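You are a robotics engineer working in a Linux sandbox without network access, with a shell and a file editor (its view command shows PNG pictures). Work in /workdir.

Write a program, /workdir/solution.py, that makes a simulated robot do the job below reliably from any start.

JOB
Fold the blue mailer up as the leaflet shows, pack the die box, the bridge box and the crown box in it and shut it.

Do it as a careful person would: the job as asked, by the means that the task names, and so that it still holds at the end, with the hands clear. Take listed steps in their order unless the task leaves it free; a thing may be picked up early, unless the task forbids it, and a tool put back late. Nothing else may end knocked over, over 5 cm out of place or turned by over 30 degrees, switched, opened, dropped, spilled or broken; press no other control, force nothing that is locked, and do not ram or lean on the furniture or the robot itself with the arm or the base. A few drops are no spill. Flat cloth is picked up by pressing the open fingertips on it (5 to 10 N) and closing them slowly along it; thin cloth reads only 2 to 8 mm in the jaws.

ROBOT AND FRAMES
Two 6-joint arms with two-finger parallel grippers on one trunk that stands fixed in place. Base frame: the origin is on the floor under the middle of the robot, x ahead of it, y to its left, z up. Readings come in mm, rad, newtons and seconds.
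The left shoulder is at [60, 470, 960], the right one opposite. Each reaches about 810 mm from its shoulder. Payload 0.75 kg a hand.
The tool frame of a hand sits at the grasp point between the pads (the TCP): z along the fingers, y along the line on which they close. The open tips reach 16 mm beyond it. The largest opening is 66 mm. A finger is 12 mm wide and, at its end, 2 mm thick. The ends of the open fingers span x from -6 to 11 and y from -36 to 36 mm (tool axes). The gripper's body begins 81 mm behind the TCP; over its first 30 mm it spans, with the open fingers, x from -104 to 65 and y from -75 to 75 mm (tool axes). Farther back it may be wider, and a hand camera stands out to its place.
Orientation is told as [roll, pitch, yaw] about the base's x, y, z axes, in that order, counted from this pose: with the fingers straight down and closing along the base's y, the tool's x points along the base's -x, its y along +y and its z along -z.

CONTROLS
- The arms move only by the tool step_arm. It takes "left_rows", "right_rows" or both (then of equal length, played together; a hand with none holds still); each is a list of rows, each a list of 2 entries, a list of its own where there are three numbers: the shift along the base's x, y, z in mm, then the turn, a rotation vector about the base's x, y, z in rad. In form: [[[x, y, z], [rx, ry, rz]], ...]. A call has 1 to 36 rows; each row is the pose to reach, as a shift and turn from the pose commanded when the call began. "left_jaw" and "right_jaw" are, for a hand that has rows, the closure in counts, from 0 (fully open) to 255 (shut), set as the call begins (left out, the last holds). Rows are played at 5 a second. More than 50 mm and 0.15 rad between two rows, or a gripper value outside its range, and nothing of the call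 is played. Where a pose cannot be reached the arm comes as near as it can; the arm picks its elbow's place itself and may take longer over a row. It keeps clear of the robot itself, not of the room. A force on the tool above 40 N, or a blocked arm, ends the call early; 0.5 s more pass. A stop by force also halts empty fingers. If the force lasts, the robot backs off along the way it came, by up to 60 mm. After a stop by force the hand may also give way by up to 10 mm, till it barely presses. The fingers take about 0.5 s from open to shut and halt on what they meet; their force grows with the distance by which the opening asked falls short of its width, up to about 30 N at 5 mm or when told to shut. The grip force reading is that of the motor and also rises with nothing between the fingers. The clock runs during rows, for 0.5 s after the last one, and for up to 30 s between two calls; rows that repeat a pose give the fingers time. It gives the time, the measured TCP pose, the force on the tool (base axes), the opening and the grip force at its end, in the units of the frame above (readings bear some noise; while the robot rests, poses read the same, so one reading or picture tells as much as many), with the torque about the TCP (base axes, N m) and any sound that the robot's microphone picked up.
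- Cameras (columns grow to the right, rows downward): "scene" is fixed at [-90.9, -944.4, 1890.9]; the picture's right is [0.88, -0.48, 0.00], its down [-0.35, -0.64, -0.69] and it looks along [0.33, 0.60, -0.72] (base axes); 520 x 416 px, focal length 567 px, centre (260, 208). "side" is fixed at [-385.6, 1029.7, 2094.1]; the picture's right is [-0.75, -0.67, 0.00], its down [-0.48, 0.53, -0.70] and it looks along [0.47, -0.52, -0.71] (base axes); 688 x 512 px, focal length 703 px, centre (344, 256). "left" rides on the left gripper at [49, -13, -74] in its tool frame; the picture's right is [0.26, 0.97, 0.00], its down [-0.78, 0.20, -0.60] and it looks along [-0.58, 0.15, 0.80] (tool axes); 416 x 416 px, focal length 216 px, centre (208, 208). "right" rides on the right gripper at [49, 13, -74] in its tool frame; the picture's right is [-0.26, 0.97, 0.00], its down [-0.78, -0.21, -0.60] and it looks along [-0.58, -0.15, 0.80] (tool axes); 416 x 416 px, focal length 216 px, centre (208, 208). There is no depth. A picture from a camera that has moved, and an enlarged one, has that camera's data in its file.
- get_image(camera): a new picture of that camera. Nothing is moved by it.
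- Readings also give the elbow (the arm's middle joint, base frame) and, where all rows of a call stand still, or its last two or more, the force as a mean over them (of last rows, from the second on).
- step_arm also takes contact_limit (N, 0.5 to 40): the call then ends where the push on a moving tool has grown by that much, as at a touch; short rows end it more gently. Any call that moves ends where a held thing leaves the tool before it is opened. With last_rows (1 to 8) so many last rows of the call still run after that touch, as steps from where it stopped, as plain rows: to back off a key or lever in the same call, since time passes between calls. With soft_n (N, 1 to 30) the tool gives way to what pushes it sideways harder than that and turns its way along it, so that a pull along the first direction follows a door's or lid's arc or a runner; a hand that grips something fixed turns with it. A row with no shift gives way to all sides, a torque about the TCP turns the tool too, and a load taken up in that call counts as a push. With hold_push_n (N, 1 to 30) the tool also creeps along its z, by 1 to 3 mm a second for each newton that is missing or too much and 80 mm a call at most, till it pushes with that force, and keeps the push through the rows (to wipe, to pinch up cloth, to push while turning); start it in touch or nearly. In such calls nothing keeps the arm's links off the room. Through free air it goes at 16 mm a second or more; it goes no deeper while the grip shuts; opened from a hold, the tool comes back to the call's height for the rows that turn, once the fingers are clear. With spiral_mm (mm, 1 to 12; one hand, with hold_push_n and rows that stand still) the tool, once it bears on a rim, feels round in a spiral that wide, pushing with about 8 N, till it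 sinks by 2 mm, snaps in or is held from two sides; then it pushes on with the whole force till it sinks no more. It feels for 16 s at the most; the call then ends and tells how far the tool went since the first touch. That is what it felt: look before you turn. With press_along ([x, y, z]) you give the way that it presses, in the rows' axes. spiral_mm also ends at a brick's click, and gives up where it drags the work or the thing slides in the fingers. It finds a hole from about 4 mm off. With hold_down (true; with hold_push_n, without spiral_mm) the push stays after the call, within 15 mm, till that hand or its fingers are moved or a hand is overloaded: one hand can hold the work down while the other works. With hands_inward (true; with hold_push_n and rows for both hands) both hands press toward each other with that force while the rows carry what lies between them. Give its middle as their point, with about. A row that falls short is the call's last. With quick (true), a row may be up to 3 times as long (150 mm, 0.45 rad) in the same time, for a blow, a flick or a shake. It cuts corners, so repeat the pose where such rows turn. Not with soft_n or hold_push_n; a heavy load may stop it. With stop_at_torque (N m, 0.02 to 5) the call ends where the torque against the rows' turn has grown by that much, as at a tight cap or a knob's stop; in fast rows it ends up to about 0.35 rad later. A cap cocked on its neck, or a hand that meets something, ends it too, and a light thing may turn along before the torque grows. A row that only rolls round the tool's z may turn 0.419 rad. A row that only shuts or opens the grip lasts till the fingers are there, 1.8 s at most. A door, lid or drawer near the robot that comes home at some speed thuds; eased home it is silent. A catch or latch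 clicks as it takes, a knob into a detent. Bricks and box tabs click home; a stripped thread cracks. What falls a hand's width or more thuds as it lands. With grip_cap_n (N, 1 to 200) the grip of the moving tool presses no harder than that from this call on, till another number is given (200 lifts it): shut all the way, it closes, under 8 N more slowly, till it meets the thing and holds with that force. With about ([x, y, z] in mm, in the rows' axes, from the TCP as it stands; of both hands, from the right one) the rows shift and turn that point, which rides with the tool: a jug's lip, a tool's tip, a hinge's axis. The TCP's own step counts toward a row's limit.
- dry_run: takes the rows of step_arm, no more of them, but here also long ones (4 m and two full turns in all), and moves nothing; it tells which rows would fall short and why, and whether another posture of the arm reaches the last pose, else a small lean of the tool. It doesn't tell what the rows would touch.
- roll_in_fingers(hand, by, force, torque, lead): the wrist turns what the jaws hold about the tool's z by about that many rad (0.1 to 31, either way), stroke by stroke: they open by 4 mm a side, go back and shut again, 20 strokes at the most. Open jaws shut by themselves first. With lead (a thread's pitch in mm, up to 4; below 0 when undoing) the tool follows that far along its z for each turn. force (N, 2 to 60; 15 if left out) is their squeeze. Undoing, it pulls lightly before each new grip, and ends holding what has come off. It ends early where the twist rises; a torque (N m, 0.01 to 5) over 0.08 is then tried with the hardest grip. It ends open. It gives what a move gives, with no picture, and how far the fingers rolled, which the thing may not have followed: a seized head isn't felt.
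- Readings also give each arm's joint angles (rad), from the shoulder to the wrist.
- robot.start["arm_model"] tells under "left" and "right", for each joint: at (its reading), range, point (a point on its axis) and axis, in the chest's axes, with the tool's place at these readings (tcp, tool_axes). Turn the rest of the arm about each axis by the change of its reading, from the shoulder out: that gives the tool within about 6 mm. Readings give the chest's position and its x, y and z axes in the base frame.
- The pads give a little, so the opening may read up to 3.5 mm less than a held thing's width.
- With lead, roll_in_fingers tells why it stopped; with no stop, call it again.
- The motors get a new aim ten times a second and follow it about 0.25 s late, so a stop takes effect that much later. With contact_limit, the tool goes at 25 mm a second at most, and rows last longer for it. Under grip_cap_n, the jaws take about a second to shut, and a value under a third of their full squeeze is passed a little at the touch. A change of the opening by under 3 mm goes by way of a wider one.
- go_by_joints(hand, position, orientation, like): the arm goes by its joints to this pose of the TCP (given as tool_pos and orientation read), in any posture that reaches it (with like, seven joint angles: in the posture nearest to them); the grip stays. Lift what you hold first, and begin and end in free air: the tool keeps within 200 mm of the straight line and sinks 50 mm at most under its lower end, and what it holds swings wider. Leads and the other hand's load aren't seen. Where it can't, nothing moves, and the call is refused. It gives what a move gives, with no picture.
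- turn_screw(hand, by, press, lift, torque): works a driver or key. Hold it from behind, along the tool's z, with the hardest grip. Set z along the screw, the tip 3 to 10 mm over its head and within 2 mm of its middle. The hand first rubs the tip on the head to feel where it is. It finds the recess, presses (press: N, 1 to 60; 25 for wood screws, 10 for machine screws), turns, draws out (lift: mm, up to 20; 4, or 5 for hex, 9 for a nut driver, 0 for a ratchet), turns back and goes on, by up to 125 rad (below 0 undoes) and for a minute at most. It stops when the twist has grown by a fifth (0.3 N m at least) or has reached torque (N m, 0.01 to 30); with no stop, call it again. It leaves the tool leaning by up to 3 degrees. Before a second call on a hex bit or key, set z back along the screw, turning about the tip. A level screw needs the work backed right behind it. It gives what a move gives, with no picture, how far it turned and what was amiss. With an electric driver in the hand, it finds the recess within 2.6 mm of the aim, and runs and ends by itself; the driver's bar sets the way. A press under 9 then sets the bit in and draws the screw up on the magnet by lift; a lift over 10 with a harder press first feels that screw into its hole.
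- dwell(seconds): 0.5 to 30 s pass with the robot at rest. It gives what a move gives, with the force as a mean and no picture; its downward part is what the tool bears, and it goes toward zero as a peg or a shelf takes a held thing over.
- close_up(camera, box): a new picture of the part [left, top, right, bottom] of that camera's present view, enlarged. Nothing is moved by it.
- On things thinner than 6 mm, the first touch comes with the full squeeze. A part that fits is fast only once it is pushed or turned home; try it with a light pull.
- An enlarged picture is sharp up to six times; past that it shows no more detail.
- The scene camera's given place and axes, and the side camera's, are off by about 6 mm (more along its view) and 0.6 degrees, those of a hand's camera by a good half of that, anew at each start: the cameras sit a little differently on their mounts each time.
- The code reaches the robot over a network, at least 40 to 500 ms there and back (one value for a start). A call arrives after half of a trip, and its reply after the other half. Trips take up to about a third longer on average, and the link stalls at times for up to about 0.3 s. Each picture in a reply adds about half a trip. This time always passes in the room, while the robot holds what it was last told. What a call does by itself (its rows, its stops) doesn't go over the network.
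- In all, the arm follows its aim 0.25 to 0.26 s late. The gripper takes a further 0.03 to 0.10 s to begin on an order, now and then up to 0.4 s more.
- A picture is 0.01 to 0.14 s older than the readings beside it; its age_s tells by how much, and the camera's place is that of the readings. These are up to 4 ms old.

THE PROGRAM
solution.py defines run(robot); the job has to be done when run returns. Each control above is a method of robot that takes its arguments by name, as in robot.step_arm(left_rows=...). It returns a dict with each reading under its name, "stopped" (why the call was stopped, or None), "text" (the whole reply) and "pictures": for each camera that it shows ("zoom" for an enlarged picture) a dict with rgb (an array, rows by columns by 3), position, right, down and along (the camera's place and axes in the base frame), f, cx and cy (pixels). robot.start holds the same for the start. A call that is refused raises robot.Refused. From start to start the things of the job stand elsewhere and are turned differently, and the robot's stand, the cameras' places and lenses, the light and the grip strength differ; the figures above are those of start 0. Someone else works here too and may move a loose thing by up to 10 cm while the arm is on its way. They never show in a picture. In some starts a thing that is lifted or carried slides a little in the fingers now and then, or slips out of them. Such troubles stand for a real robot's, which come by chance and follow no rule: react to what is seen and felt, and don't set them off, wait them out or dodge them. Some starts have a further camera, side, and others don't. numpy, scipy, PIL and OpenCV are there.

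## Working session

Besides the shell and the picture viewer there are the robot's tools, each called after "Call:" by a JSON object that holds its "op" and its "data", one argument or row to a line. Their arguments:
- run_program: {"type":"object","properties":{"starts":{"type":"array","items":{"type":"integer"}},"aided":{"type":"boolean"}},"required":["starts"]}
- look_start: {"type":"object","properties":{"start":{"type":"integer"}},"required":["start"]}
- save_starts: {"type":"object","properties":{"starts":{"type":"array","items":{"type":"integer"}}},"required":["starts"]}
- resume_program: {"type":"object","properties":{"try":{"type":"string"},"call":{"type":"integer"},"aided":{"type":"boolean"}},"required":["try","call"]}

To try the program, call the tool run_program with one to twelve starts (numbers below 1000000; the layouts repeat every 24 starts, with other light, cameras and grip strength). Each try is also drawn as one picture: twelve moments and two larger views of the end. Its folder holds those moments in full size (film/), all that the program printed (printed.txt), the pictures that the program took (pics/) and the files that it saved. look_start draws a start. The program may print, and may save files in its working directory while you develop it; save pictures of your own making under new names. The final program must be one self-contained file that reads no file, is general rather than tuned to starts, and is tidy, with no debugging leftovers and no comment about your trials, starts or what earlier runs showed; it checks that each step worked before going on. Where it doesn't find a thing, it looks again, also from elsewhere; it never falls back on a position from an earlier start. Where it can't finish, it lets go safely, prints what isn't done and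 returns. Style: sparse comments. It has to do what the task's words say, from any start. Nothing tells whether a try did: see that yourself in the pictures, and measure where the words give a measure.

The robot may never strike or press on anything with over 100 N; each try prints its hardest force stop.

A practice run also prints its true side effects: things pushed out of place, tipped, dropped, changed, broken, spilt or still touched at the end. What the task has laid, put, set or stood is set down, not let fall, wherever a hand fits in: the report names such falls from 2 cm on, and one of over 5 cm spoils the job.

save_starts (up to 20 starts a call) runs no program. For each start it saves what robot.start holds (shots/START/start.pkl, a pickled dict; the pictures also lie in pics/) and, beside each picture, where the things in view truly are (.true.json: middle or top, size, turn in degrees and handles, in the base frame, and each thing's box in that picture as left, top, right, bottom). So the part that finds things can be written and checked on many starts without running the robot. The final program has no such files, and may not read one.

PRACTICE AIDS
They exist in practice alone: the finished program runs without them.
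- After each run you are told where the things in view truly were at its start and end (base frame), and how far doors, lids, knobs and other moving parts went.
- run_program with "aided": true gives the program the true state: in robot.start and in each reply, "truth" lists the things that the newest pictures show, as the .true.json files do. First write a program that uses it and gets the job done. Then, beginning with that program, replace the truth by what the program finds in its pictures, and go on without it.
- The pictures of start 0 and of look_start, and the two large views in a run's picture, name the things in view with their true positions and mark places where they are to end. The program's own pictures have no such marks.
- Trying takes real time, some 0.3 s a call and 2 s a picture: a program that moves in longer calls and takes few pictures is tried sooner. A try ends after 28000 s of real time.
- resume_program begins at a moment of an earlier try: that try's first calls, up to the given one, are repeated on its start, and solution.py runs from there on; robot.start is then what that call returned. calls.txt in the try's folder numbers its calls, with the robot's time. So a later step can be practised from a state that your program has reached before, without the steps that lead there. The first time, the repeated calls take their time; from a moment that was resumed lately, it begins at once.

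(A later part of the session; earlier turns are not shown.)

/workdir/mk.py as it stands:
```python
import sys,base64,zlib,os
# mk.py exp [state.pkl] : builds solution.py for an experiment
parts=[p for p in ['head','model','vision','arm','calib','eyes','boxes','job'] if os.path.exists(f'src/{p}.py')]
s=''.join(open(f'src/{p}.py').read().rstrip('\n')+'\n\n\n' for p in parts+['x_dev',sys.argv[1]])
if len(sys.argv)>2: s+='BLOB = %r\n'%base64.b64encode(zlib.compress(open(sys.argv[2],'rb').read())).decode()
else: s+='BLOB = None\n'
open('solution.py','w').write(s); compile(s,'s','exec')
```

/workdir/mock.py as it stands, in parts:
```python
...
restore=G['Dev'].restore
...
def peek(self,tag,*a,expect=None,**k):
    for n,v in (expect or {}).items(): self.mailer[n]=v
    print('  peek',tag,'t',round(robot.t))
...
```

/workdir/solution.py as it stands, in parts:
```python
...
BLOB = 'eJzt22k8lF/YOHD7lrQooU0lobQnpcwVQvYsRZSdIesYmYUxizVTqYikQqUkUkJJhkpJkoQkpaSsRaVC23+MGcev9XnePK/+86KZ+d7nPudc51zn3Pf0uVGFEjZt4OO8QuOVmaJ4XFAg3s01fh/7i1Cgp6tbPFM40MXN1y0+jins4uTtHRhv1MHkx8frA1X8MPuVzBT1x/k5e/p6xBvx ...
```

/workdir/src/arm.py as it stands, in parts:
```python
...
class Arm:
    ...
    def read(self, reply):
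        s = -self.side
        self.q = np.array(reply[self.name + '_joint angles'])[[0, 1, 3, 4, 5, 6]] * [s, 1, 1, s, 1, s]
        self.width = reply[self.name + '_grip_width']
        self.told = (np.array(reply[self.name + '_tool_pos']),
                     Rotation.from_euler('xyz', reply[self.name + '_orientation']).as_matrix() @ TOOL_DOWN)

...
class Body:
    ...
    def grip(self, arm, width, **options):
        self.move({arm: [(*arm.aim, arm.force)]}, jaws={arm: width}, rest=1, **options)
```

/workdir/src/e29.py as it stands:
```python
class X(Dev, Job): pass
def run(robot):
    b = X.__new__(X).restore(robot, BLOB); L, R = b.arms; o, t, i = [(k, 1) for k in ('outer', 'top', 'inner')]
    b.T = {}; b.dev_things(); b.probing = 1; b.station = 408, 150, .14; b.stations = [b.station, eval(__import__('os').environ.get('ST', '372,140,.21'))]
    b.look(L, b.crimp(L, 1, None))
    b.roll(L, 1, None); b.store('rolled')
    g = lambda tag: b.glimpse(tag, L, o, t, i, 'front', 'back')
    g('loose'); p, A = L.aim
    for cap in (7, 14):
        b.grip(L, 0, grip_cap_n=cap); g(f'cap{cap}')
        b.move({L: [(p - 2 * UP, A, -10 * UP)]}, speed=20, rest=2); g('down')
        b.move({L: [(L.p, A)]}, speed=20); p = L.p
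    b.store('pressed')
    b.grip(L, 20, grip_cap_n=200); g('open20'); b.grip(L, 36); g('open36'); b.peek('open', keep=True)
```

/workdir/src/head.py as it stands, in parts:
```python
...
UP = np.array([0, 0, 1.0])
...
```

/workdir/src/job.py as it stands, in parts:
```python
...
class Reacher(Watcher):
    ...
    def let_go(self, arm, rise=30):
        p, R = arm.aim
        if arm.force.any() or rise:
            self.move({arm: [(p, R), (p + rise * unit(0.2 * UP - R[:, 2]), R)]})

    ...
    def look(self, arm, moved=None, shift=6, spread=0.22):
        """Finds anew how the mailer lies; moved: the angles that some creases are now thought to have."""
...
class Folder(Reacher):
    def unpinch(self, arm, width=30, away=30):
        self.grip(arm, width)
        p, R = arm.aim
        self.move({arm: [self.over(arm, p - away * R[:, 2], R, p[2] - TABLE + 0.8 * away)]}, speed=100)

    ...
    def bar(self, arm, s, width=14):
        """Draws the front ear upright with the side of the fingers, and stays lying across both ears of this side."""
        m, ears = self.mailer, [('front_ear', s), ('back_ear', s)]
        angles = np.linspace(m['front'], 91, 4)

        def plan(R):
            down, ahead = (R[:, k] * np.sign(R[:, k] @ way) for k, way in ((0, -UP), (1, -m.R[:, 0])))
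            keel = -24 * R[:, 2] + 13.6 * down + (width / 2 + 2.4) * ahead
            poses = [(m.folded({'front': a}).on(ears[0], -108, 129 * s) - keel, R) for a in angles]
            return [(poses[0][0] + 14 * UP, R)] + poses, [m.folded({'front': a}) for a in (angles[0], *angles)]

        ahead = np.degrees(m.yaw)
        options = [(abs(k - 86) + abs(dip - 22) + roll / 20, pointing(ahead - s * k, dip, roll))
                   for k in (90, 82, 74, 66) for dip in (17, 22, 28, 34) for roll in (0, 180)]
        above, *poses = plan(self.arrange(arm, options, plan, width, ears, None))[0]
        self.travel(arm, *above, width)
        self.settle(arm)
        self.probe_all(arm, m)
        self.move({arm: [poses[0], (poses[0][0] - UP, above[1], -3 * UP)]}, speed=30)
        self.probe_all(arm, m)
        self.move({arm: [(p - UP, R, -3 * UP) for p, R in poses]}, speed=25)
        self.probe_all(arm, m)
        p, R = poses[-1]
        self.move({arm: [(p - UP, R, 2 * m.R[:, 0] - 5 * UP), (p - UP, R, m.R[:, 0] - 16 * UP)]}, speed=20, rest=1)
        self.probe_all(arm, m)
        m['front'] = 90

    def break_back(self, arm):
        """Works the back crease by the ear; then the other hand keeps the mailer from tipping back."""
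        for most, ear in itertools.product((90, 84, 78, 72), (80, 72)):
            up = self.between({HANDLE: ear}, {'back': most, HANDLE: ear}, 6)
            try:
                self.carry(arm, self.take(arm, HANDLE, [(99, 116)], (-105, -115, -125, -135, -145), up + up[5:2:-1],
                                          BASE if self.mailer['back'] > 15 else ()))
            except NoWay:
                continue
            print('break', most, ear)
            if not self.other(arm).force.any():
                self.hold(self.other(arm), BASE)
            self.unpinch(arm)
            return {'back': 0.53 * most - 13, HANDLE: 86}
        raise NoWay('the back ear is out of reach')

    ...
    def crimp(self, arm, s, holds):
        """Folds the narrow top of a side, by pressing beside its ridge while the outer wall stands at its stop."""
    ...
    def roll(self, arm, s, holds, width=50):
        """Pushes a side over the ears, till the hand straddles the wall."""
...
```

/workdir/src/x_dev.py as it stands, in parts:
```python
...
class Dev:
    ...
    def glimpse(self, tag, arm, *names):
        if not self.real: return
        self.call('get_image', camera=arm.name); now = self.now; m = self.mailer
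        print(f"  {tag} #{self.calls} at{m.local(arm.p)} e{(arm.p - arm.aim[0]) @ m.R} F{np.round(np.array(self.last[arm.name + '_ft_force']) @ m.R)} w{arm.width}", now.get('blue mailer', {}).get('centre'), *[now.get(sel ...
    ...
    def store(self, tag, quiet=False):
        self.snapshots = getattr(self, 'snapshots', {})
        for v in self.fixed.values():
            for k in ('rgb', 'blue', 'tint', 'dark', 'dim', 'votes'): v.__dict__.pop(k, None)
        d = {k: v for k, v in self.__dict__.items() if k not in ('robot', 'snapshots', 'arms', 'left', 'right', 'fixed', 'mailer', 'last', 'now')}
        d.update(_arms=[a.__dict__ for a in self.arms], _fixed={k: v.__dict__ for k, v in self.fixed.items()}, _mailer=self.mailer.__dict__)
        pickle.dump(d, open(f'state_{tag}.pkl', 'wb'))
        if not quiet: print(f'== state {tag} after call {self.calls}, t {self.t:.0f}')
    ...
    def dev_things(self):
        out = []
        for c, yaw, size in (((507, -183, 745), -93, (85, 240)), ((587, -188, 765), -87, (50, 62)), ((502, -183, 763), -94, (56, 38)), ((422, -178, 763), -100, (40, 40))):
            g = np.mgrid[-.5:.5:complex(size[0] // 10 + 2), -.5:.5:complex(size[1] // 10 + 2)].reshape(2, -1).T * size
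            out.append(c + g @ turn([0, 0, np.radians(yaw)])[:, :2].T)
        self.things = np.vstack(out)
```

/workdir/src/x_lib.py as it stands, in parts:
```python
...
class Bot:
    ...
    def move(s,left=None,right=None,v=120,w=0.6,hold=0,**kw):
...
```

Call:
{"op": "resume_program", "data": {
  "try": "075_start22",
  "call": 232,
  "aided": true
}}

```text
start 22: the program crashed; ended at 568 s after 30 calls; force stops 0; side effects: case mailer right front ear is still touched; picture: runs/079_start22/film.png
truly, at the start (base frame, mm): blue mailer middle [374.0, 163.0, 741.0], turned -80.0 degrees; die box middle [587.0, -188.0, 755.0], turned -87.0 degrees; blue mailer inside top [378.0, 164.0, 743.0], turned -80.0 degrees; bridge box middle [502.0, -183.0, 754.0], turned -94.0 degrees; crown box middle [422.0, -178.0, 754.0], turned -100.0 degrees; blue mailer front wall middle [286.0, 148.0, 741.0], turned to 0.0 degrees (shut 90.0, open 0.0); blue mailer right front ear middle [306.0, 40.0, 741.0], turned to -0.0 degrees (shut 90.0, open 0.0); blue mailer right outer wall middle [395.0, 44.0, 741.0], turned to -0.0 degrees (shut 90.0, open 0.0); blue mailer right wall top middle [401.0, 9.0, 741.0], turned to 0.0 degrees (shut 90.0, open 0.0); blue mailer back wall middle [461.0, 179.0, 741.0], turned to 0.0 degrees (shut 90.0, open 0.0); blue mailer left front ear middle [268.0, 256.0, 741.0], turned to -0.0 degrees (shut 90.0, open 0.0); blue mailer right back ear middle [479.0, 70.0, 741.0], turned to 0.0 degrees (shut 90.0, open 0.0); blue mailer left outer wall middle [353.0, 282.0, 741.0], turned to -0.0 degrees (shut 90.0, open 0.0); blue mailer right inner wall middle [407.0, -26.0, 741.0], turned to 0.0 degrees (shut 90.0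, open 0.0); blue mailer left wall top middle [346.0, 318.0, 741.0], turned to 0.0 degrees (shut 90.0, open 0.0); blue mailer left back ear middle [441.0, 287.0, 741.0], turned to 0.0 degrees (shut 90.0, open 0.0)
truly, at the end (base frame, mm): blue mailer middle [367.0, 143.0, 743.0], turned -77.0 degrees; die box middle [587.0, -188.0, 755.0], turned -87.0 degrees; blue mailer inside top [371.0, 144.0, 745.0], turned -77.0 degrees; bridge box middle [502.0, -183.0, 754.0], turned -94.0 degrees; crown box middle [422.0, -178.0, 754.0], turned -100.0 degrees; blue mailer right front ear middle [358.0, 43.0, 771.0], turned to 68.0 degrees (shut 90.0, open 0.0); blue mailer right back ear middle [451.0, 76.0, 780.0], turned to 92.1 degrees (shut 90.0, open 0.0); blue mailer right outer wall middle [395.0, 25.0, 741.0], turned to 1.2 degrees (shut 90.0, open 0.0); blue mailer right wall top middle [403.0, -10.0, 741.0], turned to 0.1 degrees (shut 90.0, open 0.0); blue mailer left inner wall middle [342.0, 250.0, 829.0], turned to 36.2 degrees (shut 90.0, open 0.0); blue mailer front wall middle [313.0, 130.0, 775.0], turned to 92.3 degrees (shut 90.0, open 0.0); blue mailer right inner wall middle [411.0, -44.0, 742.0], turned to 0.3 degrees (shut 90.0, open 0.0); blue mailer back wall middle [448.0, 162.0, 763.0], turned to 36.4 degrees (shut 90.0, open 0.0); blue mailer left front ear middle [318.0, 219.0, 775.0], turned to 88.2 degrees (shut 90.0, open 0.0); blue mailer left wall top middle [338.0, 268.0, 800.0], turned to 37.1 degrees (shut 90.0, open 0.0); blue mailer right lid wing middle [534.0, 77.0, 819.0], turned to 0.4 degrees (shut 90.0, open 0.0)
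truly, parts that move: blue mailer front wall turns from 90 (shut) to 0 (open) degrees: 0 at the start, 0 to 92.5 on the way, 92.3 at the end; blue mailer right front ear turns from 90 (shut) to 0 (open) degrees: -0 at the start, -0 to 74.6 on the way, 68 at the end; blue mailer right outer wall turns from 90 (shut) to 0 (open) degrees: -0 at the start, -0 to 3.6 on the way, 1.2 at the end; blue mailer right wall top turns from 90 (shut) to 0 (open) degrees: 0 at the start, -0.1 to 0.1 on the way, 0.1 at the end; blue mailer back wall turns from 90 (shut) to 0 (open) degrees: 0 at the start, 0 to 36.4 on the way, 36.4 at the end; blue mailer left front ear turns from 90 (shut) to 0 (open) degrees: -0 at the start, -0 to 90.2 on the way, 88.2 at the end; blue mailer right back ear turns from 90 (shut) to 0 (open) degrees: 0 at the start, 0 to 92.2 on the way, 92.1 at the end; blue mailer left outer wall turns from 90 (shut) to 0 (open) degrees: -0 at the start, -0 to 90.5 on the way, 51.3 at the end
     left z[0.21, -0.2, -0.96]>[0.21, -0.03, -0.98] x[1.  0.  0.2] other at[ -3.2 -65.2  53.4] z[-0.0, 0.93, -0.37] gap 99
  up #236 at[-3.8 90.2 82.7] e[2.2 2.2 0.6] F[-4.  9.  2.] w9.8 [368.0, 145.0, 746.0] 89.2 2.2 38.1
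  crimp #238 at[-5.8 90.1 74.6] e[ 0.2  6.9 -3.5] F[-4. 11.  3.] w9.3 [367.0, 144.0, 743.0] 90.4 3.4 38.1
  crimp #240 at[-5.9 90.5 72. ] e[ 0.1  8.8 -3.5] F[-1.  9. 13.] w8.5 [367.0, 144.0, 741.0] 90.5 5.2 38.1
  crimp #242 at[-5.8 88.8 71.7] e[ 0.2  8.  -0.3] F[-4. 20. 23.] w7.7 [367.0, 144.0, 741.0] 90.5 13.9 38.1
  crimp #244 at[-5.7 83.6 69.5] e[ 0.3  4.8 -1. ] F[-0. 16. 20.] w8.0 [367.0, 143.0, 741.0] 90.4 65.6 27.3
  crimp #246 at[-6.  83.3 69.3] e[0.  6.5 0.3] F[-4. 17. 27.] w7.9 [367.0, 143.0, 741.0] 90.4 66.5 26.4
  crimp #248 at[-6.4 83.5 68.5] e[-0.4  7.7  1.5] F[-3. 16. 34.] w8.1 [367.0, 143.0, 741.0] 90.3 67.4 25.5
  saw z15 #254 t544 [367.4 141.4] 12.8 e[ 0.4 -1.6 -1.5] -0.2 0.35 ba=87(36) lfe=79(88) lo=51? lt=29(37) li=42(36) rfe=80(69)
  saw z16 #254 t544 [367.4 141.4] 12.8 e[ 0.4 -1.6 -1.5] -0.2 0.34 ba=87(36) lfe=79(88) lt=29(37) li=42(36) rfe=80(69)
  saw z17 #258 t554 [367.6 141.4] 12.9 e[ 0.6 -1.6 -1.5] -0.1 0.36 ba=85(36) li=3(9) lfe=79(88) lo=55? lt=25? rfe=79(68)
  saw z18 #258 t554 [367.7 141.4] 12.8 e[ 0.7 -1.6 -1.5] -0.2 0.38 ba=85(36) li=3(9) lfe=79(88) lo=51? lt=29? rfe=79(68)
  saw z19 #262 t566 [366.9 141.3] 12.9 e[-0.1 -1.7 -1.5] -0.1 0.36 ba=87(36) lfe=79(88) lo=46? lt=45(37) li=42(36) rfe=80(68)
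  saw z20 #262 t566 [543.9 226.6] -5.8 e[176.9  83.6  -1.5] -18.8 0.02 ba=86(36) lfe=78(88) lo=61? lt=44(37) li=42(36) rfe=80(68)
Traceback (most recent call last):
  File "solution.py", line 1620, in run
    b.look(L, b.crimp(L, 1, None))
    ~~~~~~^^^^^^^^^^^^^^^^^^^^^^^^
  File "solution.py", line 1523, in look
    m = super().look(*a, **k); self.store(str(self.calls), quiet=True); return m
  File "solution.py", line 1053, in look
    raise Trouble('the mailer was lost from sight')
<run_path>.Trouble: the mailer was lost from sight
```

```bash
cd /workdir
python - <<'E'
s=open('src/job.py').read()
a=s.index("        p, R = poses[-1]\n        self.move({arm: [(p - UP, R, 2 * m.R"); b=s.index("    def break_back(self")
s=s[:a]+'''        p, R = poses[-1]
        self.move({arm: [(p - UP, R, 2 * m.R[:, 0] - 5 * UP)]}, speed=20, rest=1)
        self.glimpse('bar', arm, 'front', 'back', *ears)
        self.move({arm: [(p + 3 * UP, R, 2 * m.R[:, 0] - 7 * UP)]}, jaws={arm: 32}, rest=3)
        self.glimpse('wide', arm, 'front', 'back', *ears)
        self.move({arm: [(p + 3 * UP, R, m.R[:, 0] - 18 * UP)]}, rest=1)
        m['front'] = 90

    def ease(self, arm, rise=3):
        """Lets the walls come off their stops: they must not lean in when a side is shut."""
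        p, R = arm.p + rise * UP, arm.R
        self.move({arm: [(p, R, -3 * UP)]}, rest=1)
        for _ in range(5):
            self.glimpse('ease', arm, 'front', 'back')
            lack = (p - arm.p)[2]
            if abs(lack) < 0.8:
                break
            self.move({arm: [(p, R, arm.force + np.clip(0.7 * lack, -2, 2) * UP)]}, rest=1)

'''+s[b:]
open('src/job.py','w').write(s)
open('src/e30.py','w').write('''class X(Dev, Job): pass
def run(robot):
    b = X.__new__(X).restore(robot, BLOB); L, R = b.arms; o, t, i = [(k, 1) for k in ('outer', 'top', 'inner')]
    b.T = {}; b.dev_things(); b.probing = 1
    b.bar(R, -1); b.glimpse('bar', R, 'front', 'back', 'lid', ('front_ear', -1), ('back_ear', -1)); b.let_go(L, 0); b.unpinch(L); b.look(L, {'lid': 0, 'back': 88}); b.store('free')
    b.look(L, b.crimp(L, 1, None)); b.store('crimped'); b.ease(R)
    b.roll(L, 1, None); b.store('rolled')
    g = lambda tag: b.glimpse(tag, L, o, t, i, 'front', 'back')
    g('loose'); p, A = L.aim
    for cap in (7, 20):
        b.grip(L, 0, grip_cap_n=cap); g(f'cap{cap}')
        b.move({L: [(p - 2 * UP, A, -12 * UP)]}, speed=20, rest=2); g('down')
        b.move({L: [(L.p, A)]}, speed=20); p = L.p
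    b.store('pressed')
    b.grip(L, 20, grip_cap_n=200); g('open20'); b.grip(L, 36); g('open36'); b.peek('open', keep=True)
''')
E
python mk.py e30 runs/075_start22/state_218.pkl; python mock.py 2>&1 | tail -8; grep -n "look t\|#218" runs/075_start22/printed.txt | cut -c1-150
```

```text
     right z[-0.0, 0.93, -0.37]>[-0.0, 0.93, -0.37] x[-0.  -0.4 -0.9] other at[ 48.8  70.9 122.2] z[0.1, -0.87, -0.49] gap 103
  look t 23
     left z[0.21, -0.2, -0.96]>[0.21, -0.03, -0.98] x[1.  0.  0.2] other at[ -3.  -65.8  57.4] z[-0.0, 0.93, -0.37] gap 99
  look t 48
     left z[0.21, -0.2, -0.96]>[0.21, -0.03, -0.98] x[1.  0.  0.2] other at[ -3.  -65.8  60.4] z[-0.0, 0.93, -0.37] gap 93
  peek open t 74
8:  saw z13 #218 t486 [371.5 145.3] 12.0 e[ 0.5 -1.7 -0.5] -0.0 0.65 ba=88(83) li=9(20) lfe=77(82) li=45(37) rbe=88?
```

Call:
{"op": "resume_program", "data": {
  "try": "075_start22",
  "call": 218,
  "aided": true
}}

```text
start 22: the program crashed; ended at 538 s after 28 calls; force stops 0; side effects: case mailer right front ear is still touched; picture: runs/080_start22/film.png
truly, at the start (base frame, mm): blue mailer middle [374.0, 163.0, 741.0], turned -80.0 degrees; die box middle [587.0, -188.0, 755.0], turned -87.0 degrees; blue mailer inside top [378.0, 164.0, 743.0], turned -80.0 degrees; bridge box middle [502.0, -183.0, 754.0], turned -94.0 degrees; crown box middle [422.0, -178.0, 754.0], turned -100.0 degrees; blue mailer front wall middle [286.0, 148.0, 741.0], turned to 0.0 degrees (shut 90.0, open 0.0); blue mailer right front ear middle [306.0, 40.0, 741.0], turned to -0.0 degrees (shut 90.0, open 0.0); blue mailer right outer wall middle [395.0, 44.0, 741.0], turned to -0.0 degrees (shut 90.0, open 0.0); blue mailer right wall top middle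 [401.0, 9.0, 741.0], turned to 0.0 degrees (shut 90.0, open 0.0); blue mailer back wall middle [461.0, 179.0, 741.0], turned to 0.0 degrees (shut 90.0, open 0.0); blue mailer left front ear middle [268.0, 256.0, 741.0], turned to -0.0 degrees (shut 90.0, open 0.0); blue mailer right back ear middle [479.0, 70.0, 741.0], turned to 0.0 degrees (shut 90.0, open 0.0); blue mailer left outer wall middle [353.0, 282.0, 741.0], turned to -0.0 degrees (shut 90.0, open 0.0); blue mailer right inner wall middle [407.0, -26.0, 741.0], turned to 0.0 degrees (shut 90.0, open 0.0); blue mailer left wall top middle [346.0, 318.0, 741.0], turned to 0.0 degrees (shut 90.0, open 0.0); blue mailer left back ear middle [441.0, 287.0, 741.0], turned to 0.0 degrees (shut 90.0, open 0.0)
truly, at the end (base frame, mm): blue mailer middle [360.0, 148.0, 749.0], turned -70.0 degrees; die box middle [587.0, -188.0, 755.0], turned -87.0 degrees; blue mailer inside top [364.0, 150.0, 750.0], turned -70.0 degrees; bridge box middle [502.0, -183.0, 754.0], turned -94.0 degrees; crown box middle [422.0, -178.0, 754.0], turned -100.0 degrees; blue mailer right front ear middle [360.0, 38.0, 772.0], turned to 49.5 degrees (shut 90.0, open 0.0); blue mailer right outer wall middle [402.0, 35.0, 741.0], turned to 5.0 degrees (shut 90.0, open 0.0); blue mailer right back ear middle [455.0, 81.0, 779.0], turned to 73.0 degrees (shut 90.0, open 0.0); blue mailer right wall top middle [414.0, 1.0, 741.0], turned to 0.3 degrees (shut 90.0, open 0.0); blue mailer right inner wall middle [426.0, -32.0, 742.0], turned to 0.3 degrees (shut 90.0, open 0.0); blue mailer left front ear middle [302.0, 217.0, 788.0], turned to 84.3 degrees (shut 90.0, open 0.0); blue mailer front wall middle [308.0, 126.0, 781.0],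 turned to 89.3 degrees (shut 90.0, open 0.0); blue mailer left inner wall middle [310.0, 286.0, 836.0], turned to 37.3 degrees (shut 90.0, open 0.0); blue mailer back wall middle [438.0, 175.0, 769.0], turned to 37.8 degrees (shut 90.0, open 0.0); blue mailer left wall top middle [313.0, 279.0, 802.0], turned to 1.2 degrees (shut 90.0, open 0.0); blue mailer left outer wall middle [322.0, 254.0, 778.0], turned to 36.9 degrees (shut 90.0, open 0.0)
truly, parts that move: blue mailer front wall turns from 90 (shut) to 0 (open) degrees: 0 at the start, 0 to 90.2 on the way, 89.3 at the end; blue mailer right front ear turns from 90 (shut) to 0 (open) degrees: -0 at the start, -0 to 80.5 on the way, 49.5 at the end; blue mailer right outer wall turns from 90 (shut) to 0 (open) degrees: -0 at the start, -0.4 to 5 on the way, 5 at the end; blue mailer right wall top turns from 90 (shut) to 0 (open) degrees: 0 at the start, -0.4 to 0.3 on the way, 0.3 at the end; blue mailer back wall turns from 90 (shut) to 0 (open) degrees: 0 at the start, 0 to 80.6 on the way, 37.8 at the end; blue mailer left front ear turns from 90 (shut) to 0 (open) degrees: -0 at the start, -0 to 84.5 on the way, 84.3 at the end; blue mailer right back ear turns from 90 (shut) to 0 (open) degrees: 0 at the start, 0 to 172 on the way, 73 at the end; blue mailer left outer wall turns from 90 (shut) to 0 (open) degrees: -0 at the start, -0 to 42.1 on the way, 36.9 at the end
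     right z[-0.0, 0.93, -0.37]>[-0.0, 0.93, -0.37] x[-0.  -0.4 -0.9] other at[ 48.8  70.9 122.2] z[0.1, -0.87, -0.49] gap 103
  bar #226 at[ -3.8 -66.1  55.2] e[-0.8 -0.3  1.9] F[-11.  -4.  12.] w12.6 [370.0, 146.0, 741.0] 90.2 80.6 79.7 96.2
  wide #228 at[ -2.6 -67.1  60.7] e[ 0.4 -1.2  3.4] F[4. 5. 6.] w30.5 [366.0, 145.0, 742.0] 81.3 None 80.4 94.7
  bar #230 at[ -1.5 -77.3  57.2] e[  1.5 -11.5  -0.2] F[-5. -3. 26.] w29.2 [366.0, 145.0, 742.0] 86.0 None 31.8 62.8 85.0
  saw z14 #238 t516 [366.6 147.9] 15.4 e[ 6.6 -0.1 -6.5] -4.6 0.13 fr=89? li=-0? lfe=77(84) lo=41(37) li=46(37) rfe=79(50) rbe=88(73) ro=0(5)
  saw z15 #238 t516 [368.7 138.9] 22.7 e[ 8.7 -9.1 -6.5] 2.7 0.19 lfe=78(84) li=45(37) rfe=79(50) rbe=88(73) ro=-0(5)
  saw z16 #242 t526 [365.3 148.7] 15.9 e[ 5.3  0.7 -7.5] -4.1 0.15 ba=51(38) li=-0(14) rfe=79(50) rbe=88(73) ro=0(5)
  saw z17 #242 t526 [361.1 143.8] 19.9 e[ 1.1 -4.2 -7.5] -0.1 0.24 ba=49(38) li=-1(14) rfe=79(50) rbe=88(73) ro=1(5)
  saw z18 #246 t536 [366.7 149.1] 15.6 e[ 6.7  1.1 -7.5] -4.4 0.15 ba=53(38) lfe=77(84) lo=42(37) li=46(37) rfe=79(50) rbe=88(73) ro=0(5)
  saw z19 #246 t536 [361.  145.5] 19.4 e[ 1.  -2.5 -7.5] -0.6 0.21 ba=49(38) lfe=77(84) lo=41(37) li=46(37) rfe=79(50) rbe=88(73) ro=1(5)
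Traceback (most recent call last):
  File "solution.py", line 1634, in run
    b.bar(R, -1); b.glimpse('bar', R, 'front', 'back', 'lid', ('front_ear', -1), ('back_ear', -1)); b.let_go(L, 0); b.unpinch(L); b.look(L, {'lid': 0, 'back': 88}); b.store('free')
                                                                                                                                  ~~~~~~^^^^^^^^^^^^^^^^^^^^^^^^^^^
  File "solution.py", line 1537, in look
    m = super().look(*a, **k); self.store(str(self.calls), quiet=True); return m
  File "solution.py", line 1053, in look
    raise Trouble('the mailer was lost from sight')
<run_path>.Trouble: the mailer was lost from sight
```

```bash
cd /workdir; wc src/*.py
```

```text
   251   1599  12097 src/arm.py
    79    519   3990 src/calib.py
    20     48   1132 src/e1.py
    33    368   2679 src/e10.py
    16    118    926 src/e11.py
    26    299   2083 src/e12.py
    12     94    799 src/e13.py
     8     63    475 src/e14.py
    10    109    835 src/e15.py
    15    148   1138 src/e16.py
    18    154   1181 src/e17.py
    13    102    719 src/e18.py
    29    220   1648 src/e19.py
    27    108   1832 src/e2.py
     6     56    379 src/e20.py
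    35    287   2153 src/e21.py
    29    288   2114 src/e22.py
    35    269   2020 src/e23.py
    23    184   1371 src/e24.py
    27    174   1400 src/e25.py
    42    368   2640 src/e26.py
    27    194   1548 src/e27.py
    23    173   1368 src/e28.py
    14    106    807 src/e29.py
    17    119    955 src/e3.py
    15    118    909 src/e30.py
    32    380   2436 src/e4.py
    28    315   2037 src/e5.py
    21    153   1193 src/e6.py
    11     73    636 src/e7.py
    29    303   2222 src/e8.py
     9     87    652 src/e9.py
   119    622   5511 src/eyes.py
    42     75    712 src/head.py
   568   3960  30007 src/job.py
   161    895   6549 src/model.py
   267   1884  13806 src/vision.py
   134   1115   9427 src/x_dev.py
    75    305   4355 src/x_lib.py
  2346  16452 128741 total
```

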